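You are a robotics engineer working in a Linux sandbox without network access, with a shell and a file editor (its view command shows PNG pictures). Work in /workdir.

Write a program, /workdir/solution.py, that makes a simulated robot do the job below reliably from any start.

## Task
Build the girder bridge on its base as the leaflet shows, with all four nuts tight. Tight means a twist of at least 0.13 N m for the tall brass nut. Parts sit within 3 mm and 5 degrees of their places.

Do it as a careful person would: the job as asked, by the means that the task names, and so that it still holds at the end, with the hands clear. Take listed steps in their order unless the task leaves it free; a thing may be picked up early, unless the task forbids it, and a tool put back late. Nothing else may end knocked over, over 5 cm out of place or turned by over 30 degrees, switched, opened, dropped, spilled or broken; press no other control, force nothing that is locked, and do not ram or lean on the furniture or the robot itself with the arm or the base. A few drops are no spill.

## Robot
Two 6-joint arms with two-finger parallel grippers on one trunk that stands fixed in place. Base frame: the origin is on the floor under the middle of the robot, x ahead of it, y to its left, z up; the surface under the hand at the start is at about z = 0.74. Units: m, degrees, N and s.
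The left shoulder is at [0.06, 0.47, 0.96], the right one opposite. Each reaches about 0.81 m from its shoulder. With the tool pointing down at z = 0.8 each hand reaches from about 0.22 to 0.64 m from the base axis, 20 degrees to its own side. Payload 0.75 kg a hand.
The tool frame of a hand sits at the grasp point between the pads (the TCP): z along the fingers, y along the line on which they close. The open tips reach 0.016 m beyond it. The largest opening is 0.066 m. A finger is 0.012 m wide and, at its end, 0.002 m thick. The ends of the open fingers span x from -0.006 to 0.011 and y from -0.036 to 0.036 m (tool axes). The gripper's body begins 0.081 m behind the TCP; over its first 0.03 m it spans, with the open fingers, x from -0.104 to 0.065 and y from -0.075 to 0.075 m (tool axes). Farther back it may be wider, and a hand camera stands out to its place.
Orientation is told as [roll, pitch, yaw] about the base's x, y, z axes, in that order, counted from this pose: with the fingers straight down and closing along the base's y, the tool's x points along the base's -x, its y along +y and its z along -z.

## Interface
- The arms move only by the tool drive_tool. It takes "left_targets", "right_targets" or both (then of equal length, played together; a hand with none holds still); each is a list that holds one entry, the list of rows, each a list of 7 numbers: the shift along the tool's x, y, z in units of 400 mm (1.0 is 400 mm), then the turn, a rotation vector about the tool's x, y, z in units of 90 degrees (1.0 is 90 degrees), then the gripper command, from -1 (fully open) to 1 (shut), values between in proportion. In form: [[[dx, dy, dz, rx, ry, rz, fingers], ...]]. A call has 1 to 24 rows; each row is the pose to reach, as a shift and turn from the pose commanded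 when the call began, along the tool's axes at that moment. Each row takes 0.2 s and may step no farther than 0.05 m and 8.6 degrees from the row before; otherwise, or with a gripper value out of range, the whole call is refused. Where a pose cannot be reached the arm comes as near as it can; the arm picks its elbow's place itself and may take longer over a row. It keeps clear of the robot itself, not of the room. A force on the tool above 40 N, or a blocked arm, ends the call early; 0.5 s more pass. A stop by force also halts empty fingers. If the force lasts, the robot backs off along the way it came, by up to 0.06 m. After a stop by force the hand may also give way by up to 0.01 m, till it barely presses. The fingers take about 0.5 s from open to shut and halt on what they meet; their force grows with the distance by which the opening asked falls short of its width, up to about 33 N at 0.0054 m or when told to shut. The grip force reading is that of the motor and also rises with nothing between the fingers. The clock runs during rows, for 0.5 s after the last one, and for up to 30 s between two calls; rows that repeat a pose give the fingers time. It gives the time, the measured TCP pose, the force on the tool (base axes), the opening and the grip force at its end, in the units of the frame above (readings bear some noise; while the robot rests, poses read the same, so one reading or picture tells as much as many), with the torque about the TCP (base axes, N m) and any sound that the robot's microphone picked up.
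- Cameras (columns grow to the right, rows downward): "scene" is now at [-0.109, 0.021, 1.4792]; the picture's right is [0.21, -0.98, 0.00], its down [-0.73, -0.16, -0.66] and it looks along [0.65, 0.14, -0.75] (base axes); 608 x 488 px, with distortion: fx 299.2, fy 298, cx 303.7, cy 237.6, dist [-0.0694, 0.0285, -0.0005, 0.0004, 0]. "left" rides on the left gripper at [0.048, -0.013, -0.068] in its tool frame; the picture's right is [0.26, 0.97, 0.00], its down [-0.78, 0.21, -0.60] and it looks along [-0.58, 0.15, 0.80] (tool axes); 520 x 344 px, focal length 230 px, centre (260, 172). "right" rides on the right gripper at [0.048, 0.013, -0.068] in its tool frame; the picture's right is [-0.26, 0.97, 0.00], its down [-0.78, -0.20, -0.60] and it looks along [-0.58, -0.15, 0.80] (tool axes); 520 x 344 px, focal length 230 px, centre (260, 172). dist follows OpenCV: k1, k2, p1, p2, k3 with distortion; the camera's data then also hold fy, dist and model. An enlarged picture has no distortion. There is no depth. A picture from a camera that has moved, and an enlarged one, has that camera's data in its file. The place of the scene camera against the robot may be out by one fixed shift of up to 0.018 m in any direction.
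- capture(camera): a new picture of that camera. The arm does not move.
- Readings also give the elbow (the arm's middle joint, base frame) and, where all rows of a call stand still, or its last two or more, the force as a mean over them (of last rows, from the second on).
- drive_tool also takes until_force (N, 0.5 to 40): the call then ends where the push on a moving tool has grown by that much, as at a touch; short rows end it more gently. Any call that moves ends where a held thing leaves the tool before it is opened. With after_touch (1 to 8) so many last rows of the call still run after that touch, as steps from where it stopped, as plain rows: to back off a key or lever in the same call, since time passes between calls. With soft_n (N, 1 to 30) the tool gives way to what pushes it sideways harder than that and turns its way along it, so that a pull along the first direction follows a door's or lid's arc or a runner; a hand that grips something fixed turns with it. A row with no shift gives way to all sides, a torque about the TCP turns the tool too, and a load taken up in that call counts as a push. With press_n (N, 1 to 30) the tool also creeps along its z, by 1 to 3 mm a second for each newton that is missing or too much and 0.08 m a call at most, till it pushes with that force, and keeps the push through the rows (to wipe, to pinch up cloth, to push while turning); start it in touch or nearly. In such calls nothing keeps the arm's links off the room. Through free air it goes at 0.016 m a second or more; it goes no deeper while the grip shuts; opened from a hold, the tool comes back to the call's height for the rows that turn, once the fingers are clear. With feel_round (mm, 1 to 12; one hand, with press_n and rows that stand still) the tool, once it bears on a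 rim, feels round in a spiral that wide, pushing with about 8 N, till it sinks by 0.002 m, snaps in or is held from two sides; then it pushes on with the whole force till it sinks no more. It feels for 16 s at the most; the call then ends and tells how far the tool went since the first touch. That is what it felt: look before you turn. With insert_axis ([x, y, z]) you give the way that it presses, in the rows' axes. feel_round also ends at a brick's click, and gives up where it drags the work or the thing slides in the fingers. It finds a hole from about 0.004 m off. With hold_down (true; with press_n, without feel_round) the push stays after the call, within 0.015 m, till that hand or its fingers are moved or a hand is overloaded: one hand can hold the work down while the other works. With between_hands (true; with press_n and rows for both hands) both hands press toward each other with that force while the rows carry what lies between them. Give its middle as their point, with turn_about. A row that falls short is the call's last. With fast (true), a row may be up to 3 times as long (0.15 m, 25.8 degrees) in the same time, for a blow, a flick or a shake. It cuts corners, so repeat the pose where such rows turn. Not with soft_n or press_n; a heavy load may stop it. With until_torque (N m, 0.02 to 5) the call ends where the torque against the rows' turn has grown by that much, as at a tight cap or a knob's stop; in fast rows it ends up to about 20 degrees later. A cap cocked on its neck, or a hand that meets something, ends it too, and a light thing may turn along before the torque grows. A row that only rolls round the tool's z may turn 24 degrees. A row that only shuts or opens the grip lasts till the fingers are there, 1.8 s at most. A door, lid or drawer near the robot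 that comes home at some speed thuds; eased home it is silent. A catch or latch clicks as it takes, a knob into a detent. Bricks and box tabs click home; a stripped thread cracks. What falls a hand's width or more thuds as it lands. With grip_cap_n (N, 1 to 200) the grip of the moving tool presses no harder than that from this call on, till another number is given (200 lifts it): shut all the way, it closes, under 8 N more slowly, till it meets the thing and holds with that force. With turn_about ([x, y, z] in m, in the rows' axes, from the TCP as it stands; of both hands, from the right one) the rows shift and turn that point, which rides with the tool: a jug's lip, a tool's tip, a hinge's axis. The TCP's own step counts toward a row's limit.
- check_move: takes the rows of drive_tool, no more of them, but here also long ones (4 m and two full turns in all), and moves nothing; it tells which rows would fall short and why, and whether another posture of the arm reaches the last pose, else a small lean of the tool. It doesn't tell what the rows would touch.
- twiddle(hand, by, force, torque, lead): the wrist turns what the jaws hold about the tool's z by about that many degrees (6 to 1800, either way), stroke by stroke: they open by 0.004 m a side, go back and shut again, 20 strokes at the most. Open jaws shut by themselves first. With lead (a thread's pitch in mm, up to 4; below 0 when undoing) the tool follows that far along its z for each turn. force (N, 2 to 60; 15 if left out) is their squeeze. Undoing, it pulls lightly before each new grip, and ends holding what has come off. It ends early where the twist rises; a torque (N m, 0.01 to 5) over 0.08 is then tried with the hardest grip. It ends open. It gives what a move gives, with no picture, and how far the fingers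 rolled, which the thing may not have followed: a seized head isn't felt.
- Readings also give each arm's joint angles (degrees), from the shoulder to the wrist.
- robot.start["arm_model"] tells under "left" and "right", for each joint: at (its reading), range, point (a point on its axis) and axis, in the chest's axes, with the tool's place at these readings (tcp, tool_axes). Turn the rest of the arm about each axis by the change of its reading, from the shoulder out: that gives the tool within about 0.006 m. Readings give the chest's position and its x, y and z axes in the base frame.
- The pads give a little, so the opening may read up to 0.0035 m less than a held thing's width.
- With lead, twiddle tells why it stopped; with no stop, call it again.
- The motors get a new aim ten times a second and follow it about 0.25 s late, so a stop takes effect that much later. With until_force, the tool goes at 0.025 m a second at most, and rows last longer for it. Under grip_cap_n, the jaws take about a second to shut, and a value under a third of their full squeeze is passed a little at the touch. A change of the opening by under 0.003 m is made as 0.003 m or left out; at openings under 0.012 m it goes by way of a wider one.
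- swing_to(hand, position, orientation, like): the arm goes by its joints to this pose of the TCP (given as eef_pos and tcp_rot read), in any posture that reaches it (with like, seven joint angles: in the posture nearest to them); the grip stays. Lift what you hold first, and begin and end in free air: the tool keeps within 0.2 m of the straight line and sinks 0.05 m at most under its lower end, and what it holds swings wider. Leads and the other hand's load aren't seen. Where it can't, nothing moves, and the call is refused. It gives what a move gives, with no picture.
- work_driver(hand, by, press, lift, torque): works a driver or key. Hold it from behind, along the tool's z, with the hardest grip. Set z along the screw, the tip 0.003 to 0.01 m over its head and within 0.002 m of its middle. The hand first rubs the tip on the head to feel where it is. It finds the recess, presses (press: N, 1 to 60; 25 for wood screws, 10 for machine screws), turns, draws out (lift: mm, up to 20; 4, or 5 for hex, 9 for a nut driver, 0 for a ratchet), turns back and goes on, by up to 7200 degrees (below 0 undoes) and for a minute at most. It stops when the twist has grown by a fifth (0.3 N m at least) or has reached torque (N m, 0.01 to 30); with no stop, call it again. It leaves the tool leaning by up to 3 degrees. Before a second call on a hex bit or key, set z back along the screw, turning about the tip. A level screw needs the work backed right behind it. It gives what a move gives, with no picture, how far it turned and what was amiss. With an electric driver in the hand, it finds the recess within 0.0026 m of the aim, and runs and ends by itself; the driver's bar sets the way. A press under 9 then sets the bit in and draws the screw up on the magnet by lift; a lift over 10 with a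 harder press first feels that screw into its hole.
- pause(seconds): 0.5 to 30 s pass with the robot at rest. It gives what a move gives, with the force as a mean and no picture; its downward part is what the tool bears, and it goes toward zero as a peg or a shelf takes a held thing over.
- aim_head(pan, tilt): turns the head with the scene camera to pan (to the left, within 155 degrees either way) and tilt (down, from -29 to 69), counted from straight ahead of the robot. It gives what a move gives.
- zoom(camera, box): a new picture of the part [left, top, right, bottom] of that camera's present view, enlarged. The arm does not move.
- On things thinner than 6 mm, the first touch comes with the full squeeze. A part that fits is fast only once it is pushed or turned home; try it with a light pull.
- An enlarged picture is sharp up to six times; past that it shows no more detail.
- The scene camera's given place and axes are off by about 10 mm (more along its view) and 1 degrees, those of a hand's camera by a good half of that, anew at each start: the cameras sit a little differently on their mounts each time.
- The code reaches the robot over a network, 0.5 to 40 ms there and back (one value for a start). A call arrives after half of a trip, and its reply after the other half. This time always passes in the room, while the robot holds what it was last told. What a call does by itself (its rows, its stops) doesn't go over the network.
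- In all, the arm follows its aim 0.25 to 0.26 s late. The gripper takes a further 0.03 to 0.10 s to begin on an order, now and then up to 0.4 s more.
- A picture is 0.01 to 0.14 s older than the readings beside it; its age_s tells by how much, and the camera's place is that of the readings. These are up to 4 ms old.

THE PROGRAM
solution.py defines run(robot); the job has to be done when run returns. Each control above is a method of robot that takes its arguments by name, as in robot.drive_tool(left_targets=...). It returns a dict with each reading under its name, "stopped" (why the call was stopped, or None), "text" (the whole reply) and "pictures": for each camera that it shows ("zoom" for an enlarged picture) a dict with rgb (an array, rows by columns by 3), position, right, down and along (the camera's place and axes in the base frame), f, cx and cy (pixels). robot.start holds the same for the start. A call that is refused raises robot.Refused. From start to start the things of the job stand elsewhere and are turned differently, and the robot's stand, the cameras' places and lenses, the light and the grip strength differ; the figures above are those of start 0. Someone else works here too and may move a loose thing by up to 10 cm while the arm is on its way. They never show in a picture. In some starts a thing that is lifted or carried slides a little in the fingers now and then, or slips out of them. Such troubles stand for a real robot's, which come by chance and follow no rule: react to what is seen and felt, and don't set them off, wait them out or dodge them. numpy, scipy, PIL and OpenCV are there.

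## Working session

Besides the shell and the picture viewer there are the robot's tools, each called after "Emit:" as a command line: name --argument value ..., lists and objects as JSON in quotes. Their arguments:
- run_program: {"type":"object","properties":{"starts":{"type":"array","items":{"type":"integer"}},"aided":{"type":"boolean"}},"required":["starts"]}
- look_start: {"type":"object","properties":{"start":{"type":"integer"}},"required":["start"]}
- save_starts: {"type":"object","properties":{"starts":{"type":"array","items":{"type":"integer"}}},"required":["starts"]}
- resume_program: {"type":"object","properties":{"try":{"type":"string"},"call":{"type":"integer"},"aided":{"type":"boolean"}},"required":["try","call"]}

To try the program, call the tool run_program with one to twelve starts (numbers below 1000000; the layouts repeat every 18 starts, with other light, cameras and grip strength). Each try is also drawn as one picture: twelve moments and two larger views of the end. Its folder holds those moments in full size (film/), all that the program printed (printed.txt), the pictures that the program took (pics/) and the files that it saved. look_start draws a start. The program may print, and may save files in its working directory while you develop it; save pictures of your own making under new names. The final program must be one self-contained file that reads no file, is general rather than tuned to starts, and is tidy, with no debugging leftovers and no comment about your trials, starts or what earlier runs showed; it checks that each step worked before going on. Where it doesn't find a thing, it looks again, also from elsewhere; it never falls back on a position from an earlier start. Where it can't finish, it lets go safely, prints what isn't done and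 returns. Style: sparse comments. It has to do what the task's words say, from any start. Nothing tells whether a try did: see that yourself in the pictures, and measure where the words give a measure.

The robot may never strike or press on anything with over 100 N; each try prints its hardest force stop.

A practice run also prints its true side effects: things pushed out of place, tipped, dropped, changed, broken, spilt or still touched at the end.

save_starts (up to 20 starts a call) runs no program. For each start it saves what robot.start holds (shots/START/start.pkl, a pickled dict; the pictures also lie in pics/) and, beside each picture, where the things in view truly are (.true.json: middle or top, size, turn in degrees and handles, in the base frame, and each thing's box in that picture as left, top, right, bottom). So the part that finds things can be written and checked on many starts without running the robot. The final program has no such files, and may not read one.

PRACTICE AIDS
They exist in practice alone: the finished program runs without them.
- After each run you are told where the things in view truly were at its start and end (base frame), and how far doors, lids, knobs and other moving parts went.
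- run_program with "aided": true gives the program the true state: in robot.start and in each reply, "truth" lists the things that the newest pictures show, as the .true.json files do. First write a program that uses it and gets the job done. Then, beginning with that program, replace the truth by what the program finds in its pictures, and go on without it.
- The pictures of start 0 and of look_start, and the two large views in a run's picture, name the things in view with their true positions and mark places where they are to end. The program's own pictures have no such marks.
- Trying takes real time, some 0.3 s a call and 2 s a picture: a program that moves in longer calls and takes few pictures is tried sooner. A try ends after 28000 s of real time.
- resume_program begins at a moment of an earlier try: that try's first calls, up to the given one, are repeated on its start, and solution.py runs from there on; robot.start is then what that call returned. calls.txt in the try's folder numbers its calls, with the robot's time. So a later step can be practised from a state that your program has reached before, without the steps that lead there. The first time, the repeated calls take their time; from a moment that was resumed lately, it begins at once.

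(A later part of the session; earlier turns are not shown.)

View /workdir/v/s7.png

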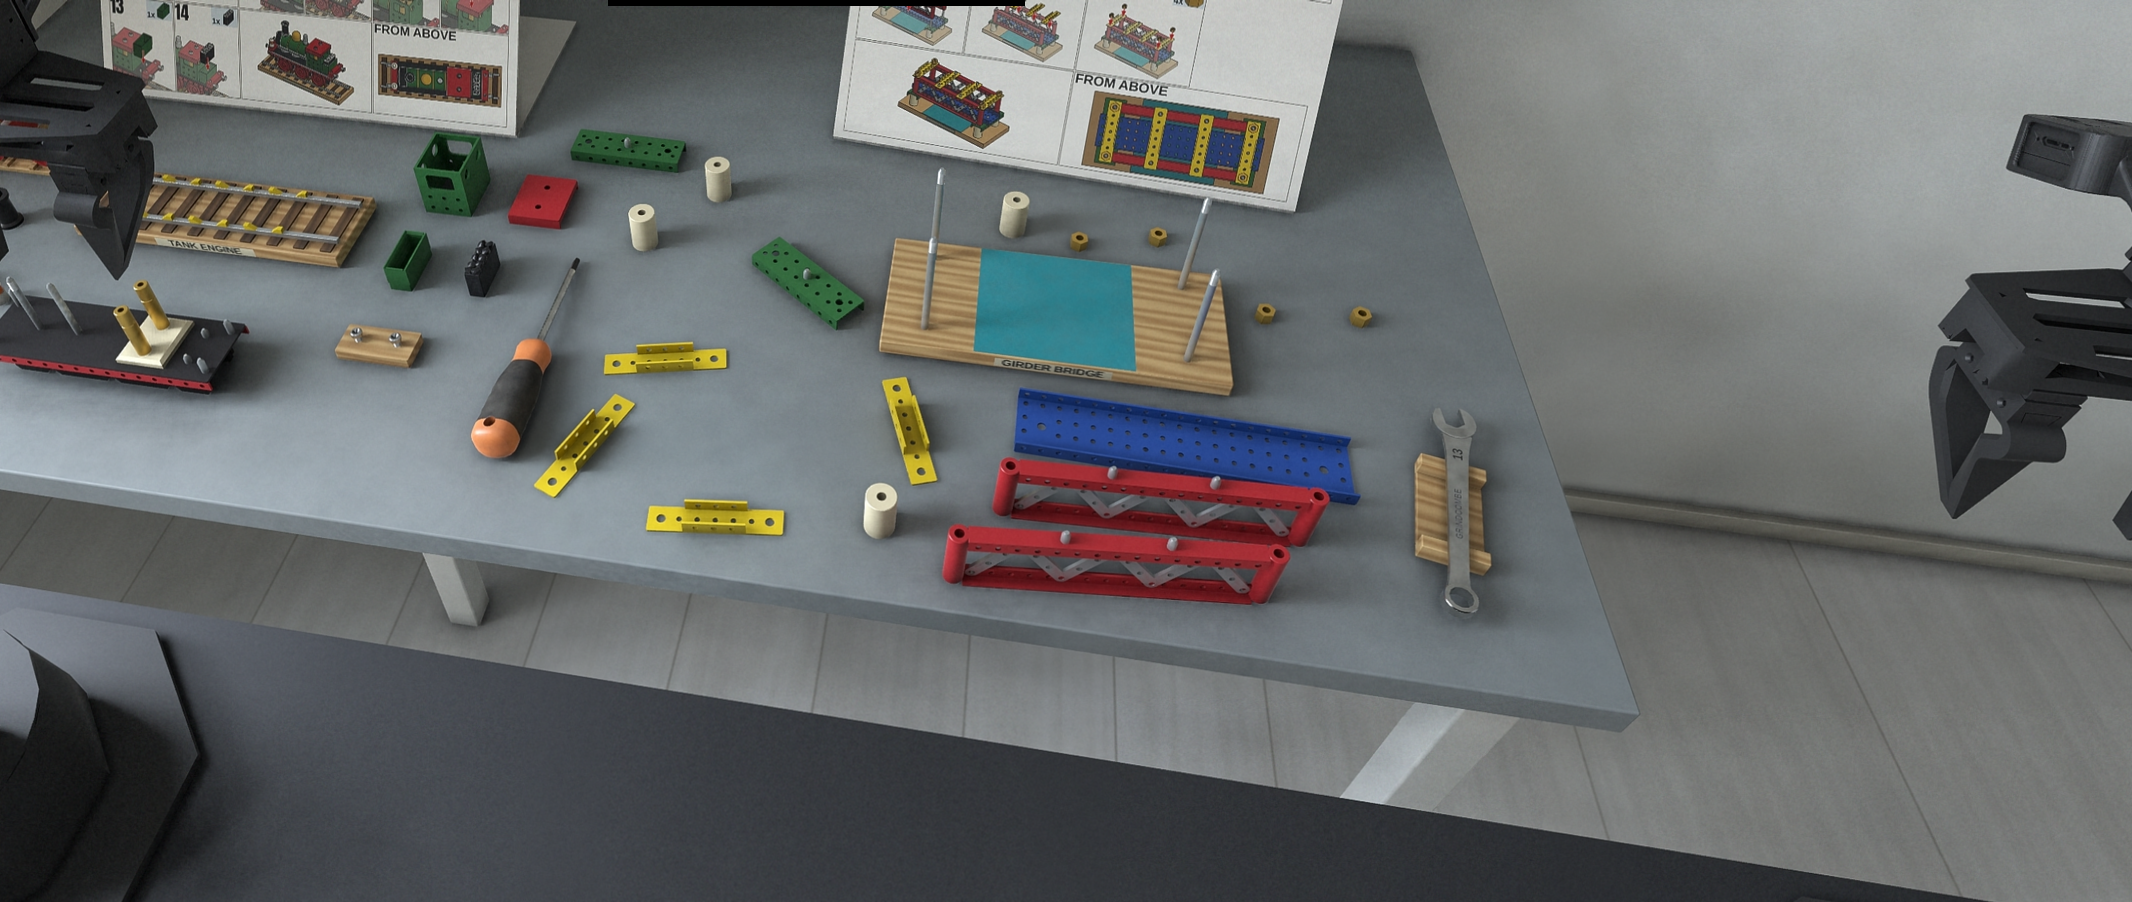

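View /workdir/v/s15.png

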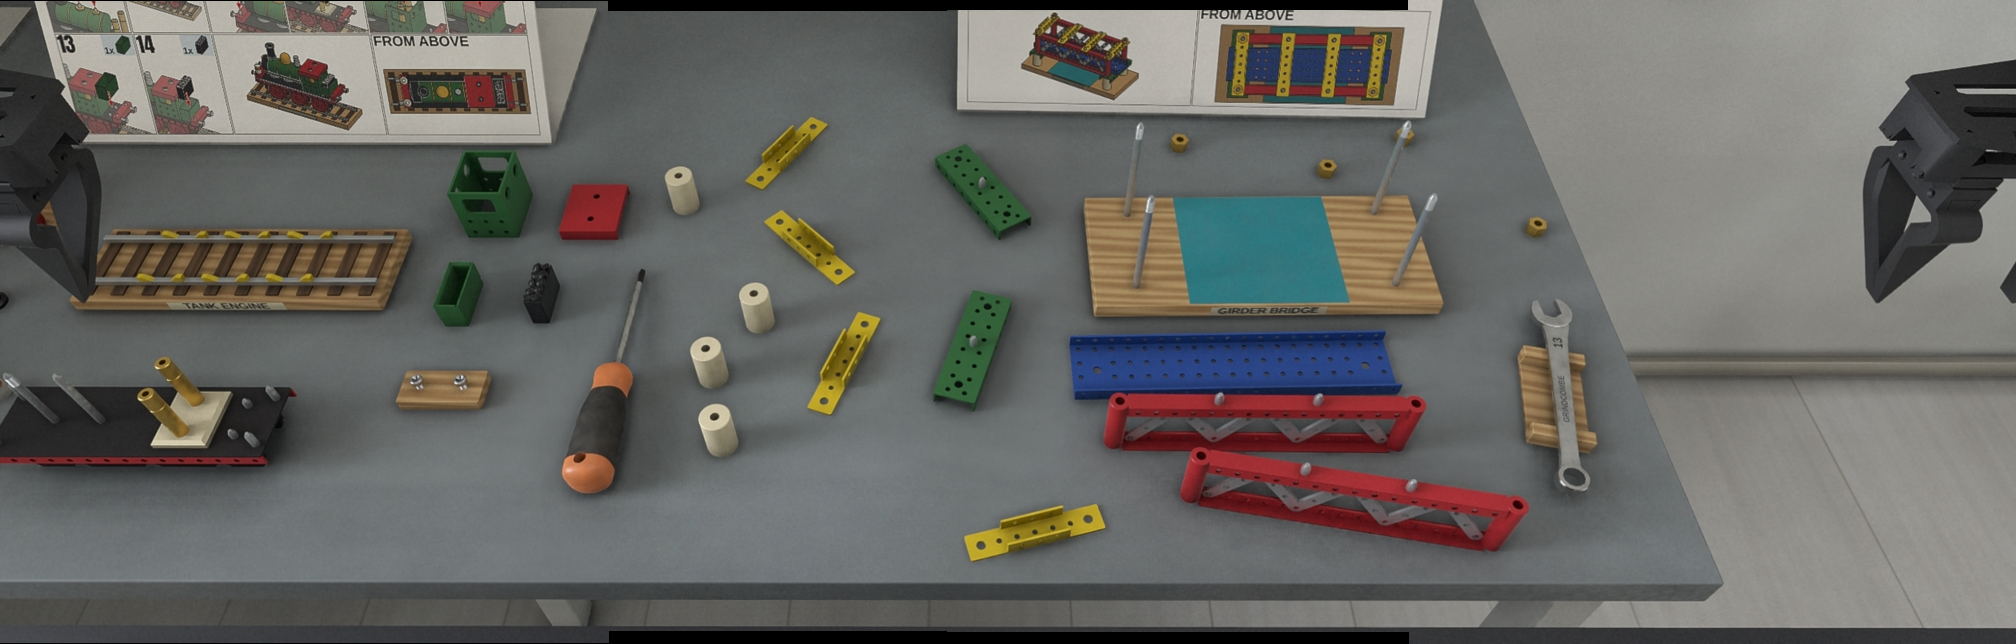

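View /workdir/v/s10.png

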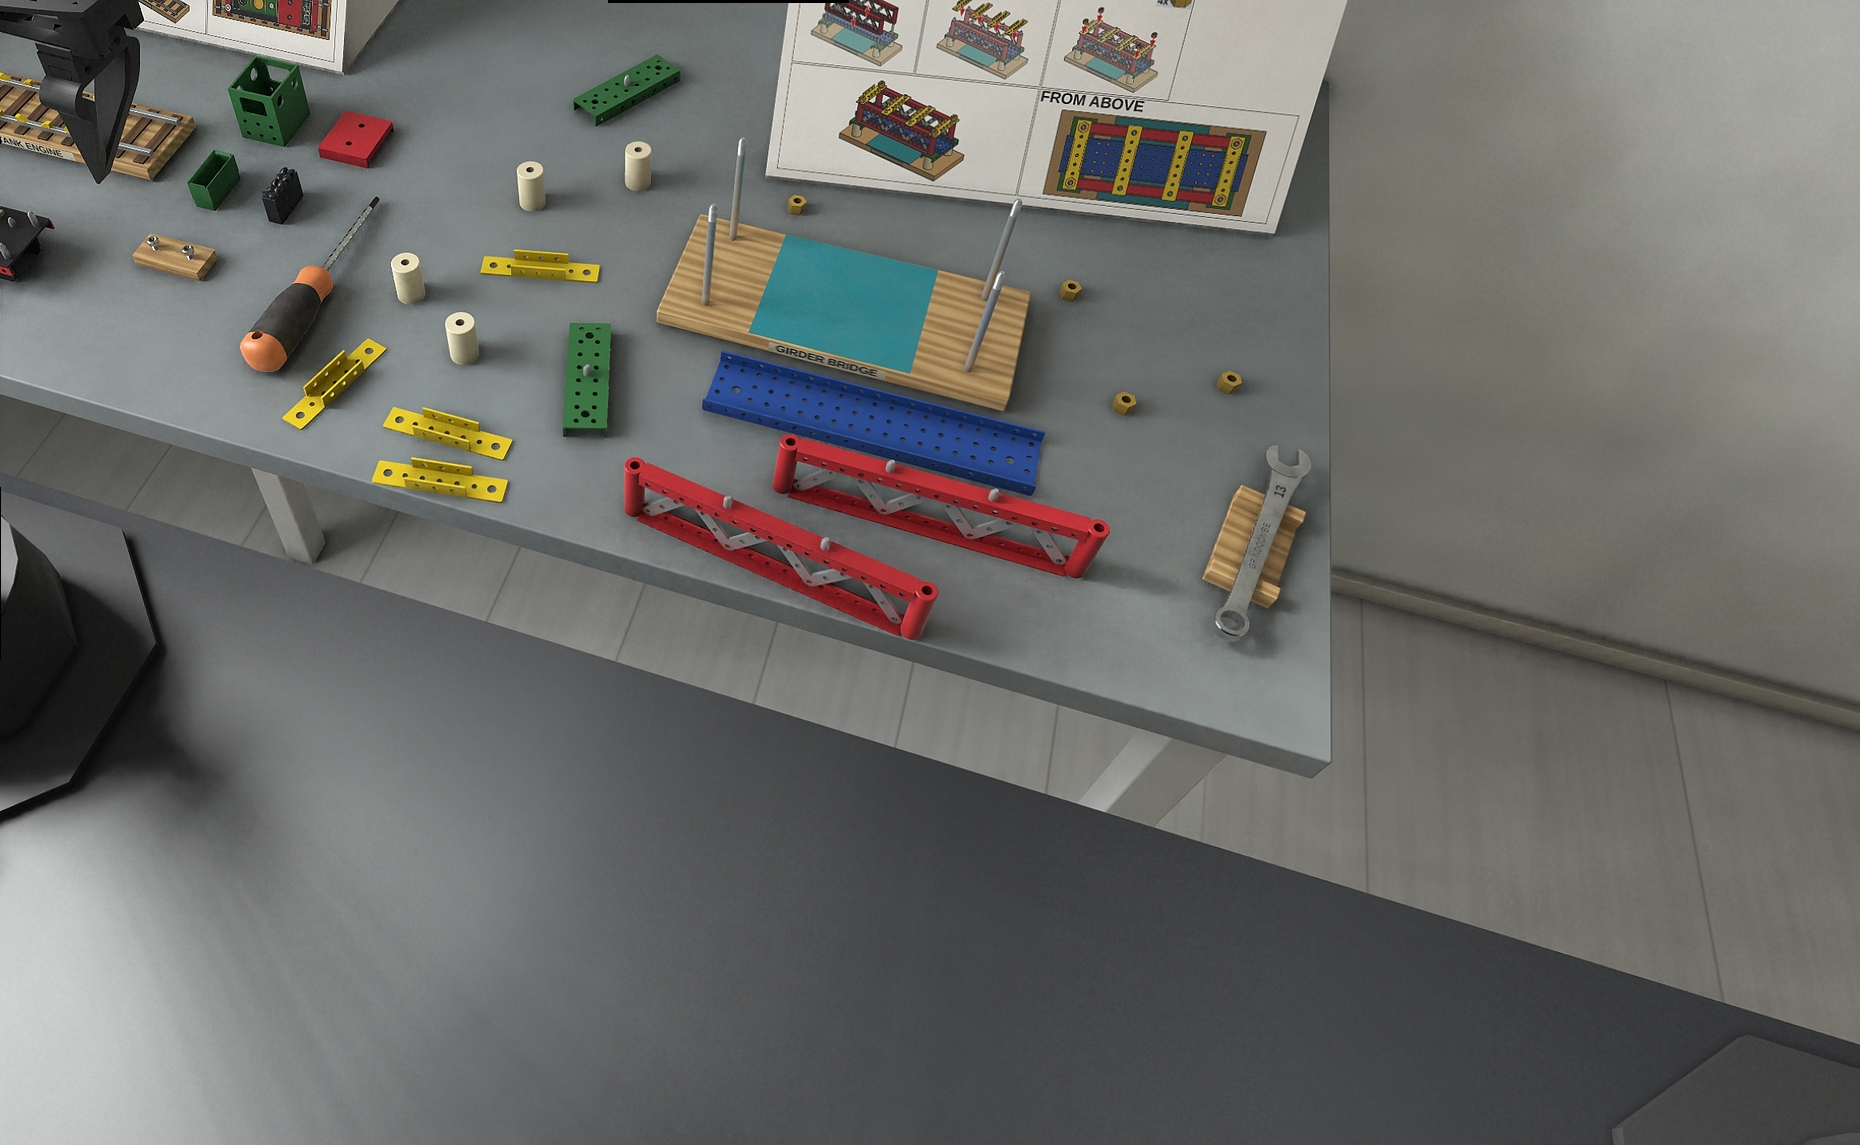

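```bash
cd /workdir && ls runs; ls runs/011_start*/ | head -20; cat runs/011_start*/solution.py 2>/dev/null | head -60; cat runs/011_start*/printed.txt | head -60; head -5 runs/012_start3/calls.txt
```

```text
001_start0
003_start0
004_start0
005_start0
006_start0
006_start1
006_start2
006_start5
007_start0
007_start2
008_start0
009_start0
009_start1
009_start16
010_start0
010_start16
011_start0
011_start16
012_start10
012_start12
012_start14
012_start15
012_start16
012_start3
012_start4
012_start7
012_start9
runs/011_start0/:
calls.txt
film
film.png
log.pkl
pics
printed.txt
solution.py

runs/011_start16/:
calls.txt
film
film.png
log.pkl
pics
printed.txt
solution.py
import sys; sys.path.insert(0,'/workdir')
from dev1 import *
np.set_printoptions(precision=2,suppress=True,linewidth=170)
def run(robot):
    L=A(robot,'left');R=A(robot,'right')
    R.go([0.33,-0.4,1.0],[0,0,0])
    rng=np.random.default_rng(1)
    def q(): return inverse(L.read(),1)
    for p0,a in (([0.45,0.1,0.9],[0,0,0]),([0.55,0.05,0.9],[0,-35,-40])):
        L.go(p0,a)
        for name,H,steps in (('slow12',12,[10,8,6,4,2,0]),('med25',25,[20,15,10,5,0]),('fast30',30,[15,0]),('ease30',30,[20,12,7,4,2,1,0]),('jump10',10,[0]),('crawl6',6,[5,4,3,2,1,0])):
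            E=[]
            for k in range(7):
                p=p0+rng.normal(size=3)*0.0005
                at=lambda h,s=0,w=0:inverse(pose(rpy(np.array(a)+[0,0,w]),p+np.array([0.7*s,0.7*s,h])*1e-3),1)
                L.rows([at(H,8,3),at(H,8,3),at(H,4,1.5),at(H),at(H)]+[at(h) for h in steps])
                E.append(np.r_[(L.read()[:3,3]-p)*1e3,(q()-L.q)/DEG])
            E=np.array(E[1:]); LOG.append(('rep',name,E)); print(name,'sd',E.std(0,ddof=1),'m',E.mean(0))
    pickle.dump(LOG,open('log.pkl','wb'))
    print('\n'*3)
import sys; sys.path.insert(0,'/workdir')
from dev1 import *
np.set_printoptions(precision=2,suppress=True,linewidth=170)
def run(robot):
    L=A(robot,'left');R=A(robot,'right')
    R.go([0.33,-0.4,1.0],[0,0,0])
    rng=np.random.default_rng(1)
    def q(): return inverse(L.read(),1)
    for p0,a in (([0.45,0.1,0.9],[0,0,0]),([0.55,0.05,0.9],[0,-35,-40])):
        L.go(p0,a)
        for name,H,steps in (('slow12',12,[10,8,6,4,2,0]),('med25',25,[20,15,10,5,0]),('fast30',30,[15,0]),('ease30',30,[20,12,7,4,2,1,0]),('jump10',10,[0]),('crawl6',6,[5,4,3,2,1,0])):
            E=[]
            for k in range(7):
                p=p0+rng.normal(size=3)*0.0005
                at=lambda h,s=0,w=0:inverse(pose(rpy(np.array(a)+[0,0,w]),p+np.array([0.7*s,0.7*s,h])*1e-3),1)
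                L.rows([at(H,8,3),at(H,8,3),at(H,4,1.5),at(H),at(H)]+[at(h) for h in steps])
                E.append(np.r_[(L.read()[:3,3]-p)*1e3,(q()-L.q)/DEG])
            E=np.array(E[1:]); LOG.append(('rep',name,E)); print(name,'sd',E.std(0,ddof=1),'m',E.mean(0))
    pickle.dump(LOG,open('log.pkl','wb'))
    print('\n'*3)
slow12 sd [0.31 0.51 1.55 0.06 0.07 0.25 0.13 0.21 0.09] m [ 2.66  0.19  2.27 -0.25  0.23 -0.86  0.11  0.48  0.45]
med25 sd [0.43 0.46 1.47 0.06 0.08 0.26 0.09 0.19 0.14] m [ 2.46  0.12  3.9  -0.2   0.   -0.75  0.04  0.44  0.37]
fast30 sd [0.39 0.3  0.74 0.03 0.23 0.33 0.06 0.26 0.14] m [ 2.72  1.23  3.82 -0.34 -0.15 -0.46  0.13  0.29  0.21]
ease30 sd [0.53 0.52 1.24 0.07 0.09 0.26 0.04 0.21 0.03] m [ 2.63  0.21  4.73 -0.25 -0.08 -0.77  0.11  0.46  0.45]
jump10 sd [0.61 0.62 1.61 0.09 0.11 0.45 0.1  0.33 0.14] m [ 2.54  0.95  2.9  -0.33  0.06 -0.66  0.18  0.46  0.25]
crawl6 sd [0.38 0.28 2.46 0.04 0.14 0.3  0.08 0.33 0.14] m [ 2.44  0.61  3.36 -0.24  0.08 -0.79  0.04  0.56  0.34]
slow12 sd [0.27 0.45 0.53 0.02 0.1  0.25 0.09 0.22 0.14] m [ 1.48 -0.58  3.21 -0.07  0.14 -0.91  0.13  0.78  0.26]
med25 sd [0.55 0.62 0.48 0.04 0.1  0.21 0.15 0.1  0.19] m [ 1.72  0.04  5.16 -0.12 -0.13 -0.7   0.1   0.65  0.22]
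fast30 sd [0.66 0.67 0.42 0.05 0.17 0.27 0.11 0.16 0.17] m [ 2.6   0.65  6.23 -0.18 -0.14 -0.91 -0.06  0.86  0.47]
ease30 sd [0.56 0.4  0.8  0.03 0.07 0.15 0.13 0.19 0.11] m [ 1.94  0.44  5.4  -0.18 -0.19 -0.62  0.21  0.58  0.09]
jump10 sd [0.52 0.55 1.28 0.04 0.03 0.27 0.08 0.28 0.08] m [ 1.78  1.23  0.63 -0.2   0.16 -0.48  0.07  0.47  0.24]
crawl6 sd [0.44 0.43 1.18 0.03 0.16 0.23 0.18 0.2  0.18] m [ 0.54  0.34  0.1  -0.07  0.18 -0.46  0.11  0.56  0.24]




slow12 sd [0.48 0.52 1.91 0.03 0.14 0.49 0.03 0.44 0.09] m [ 2.64 -0.31  2.12 -0.32  0.35 -1.05  0.42  0.57  0.25]
med25 sd [0.44 0.53 2.13 0.04 0.09 0.33 0.11 0.27 0.16] m [ 2.6  -0.48  1.67 -0.29  0.47 -1.17  0.38  0.66  0.22]
fast30 sd [0.71 1.32 2.76 0.11 0.15 0.36 0.04 0.25 0.19] m [ 2.77 -0.23  1.82 -0.33  0.42 -1.11  0.39  0.62  0.15]
ease30 sd [0.36 0.62 1.17 0.1  0.13 0.08 0.08 0.06 0.11] m [ 2.98 -0.23  3.07 -0.36  0.34 -1.21  0.44  0.73  0.14]
jump10 sd [0.77 0.42 1.15 0.07 0.02 0.22 0.   0.21 0.14] m [ 2.91 -0.05  1.2  -0.37  0.38 -0.92  0.43  0.41  0.13]
crawl6 sd [0.57 0.32 2.12 0.04 0.18 0.25 0.01 0.26 0.19] m [ 2.37  0.46  0.4  -0.37  0.42 -0.83  0.43  0.5   0.09]
slow12 sd [0.5  0.33 1.15 0.03 0.04 0.28 0.13 0.37 0.2 ] m [ 0.2  -2.13  2.58  0.06  0.17 -0.82  0.4   0.63  0.05]
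med25 sd [0.42 0.6  1.14 0.04 0.14 0.17 0.18 0.2  0.22] m [ 0.17 -1.92  3.04  0.03  0.11 -0.79  0.48  0.66 -0.07]
fast30 sd [0.65 0.95 1.24 0.04 0.1  0.14 0.32 0.13 0.46] m [ 1.2  -0.95  3.99 -0.08  0.   -0.73  0.37  0.55  0.14]
ease30 sd [0.28 0.43 0.41 0.03 0.09 0.18 0.09 0.21 0.17] m [ 1.32 -0.52  4.43 -0.15 -0.09 -0.62  0.55  0.49 -0.08]
jump10 sd [0.43 0.7  0.97 0.02 0.08 0.2  0.3  0.31 0.3 ] m [ 1.99 -0.13  3.08 -0.16  0.18 -0.96  0.31  0.8   0.25]
crawl6 sd [0.63 0.73 2.05 0.05 0.17 0.19 0.09 0.32 0.1 ] m [ 0.99 -0.11  0.41 -0.13  0.27 -0.66  0.39  0.6   0.04]




1 2.2 s swing_to
2 2.9 s swing_to
3 3.6 s drive_tool
4 5.2 s swing_to
5 5.9 s swing_to
```

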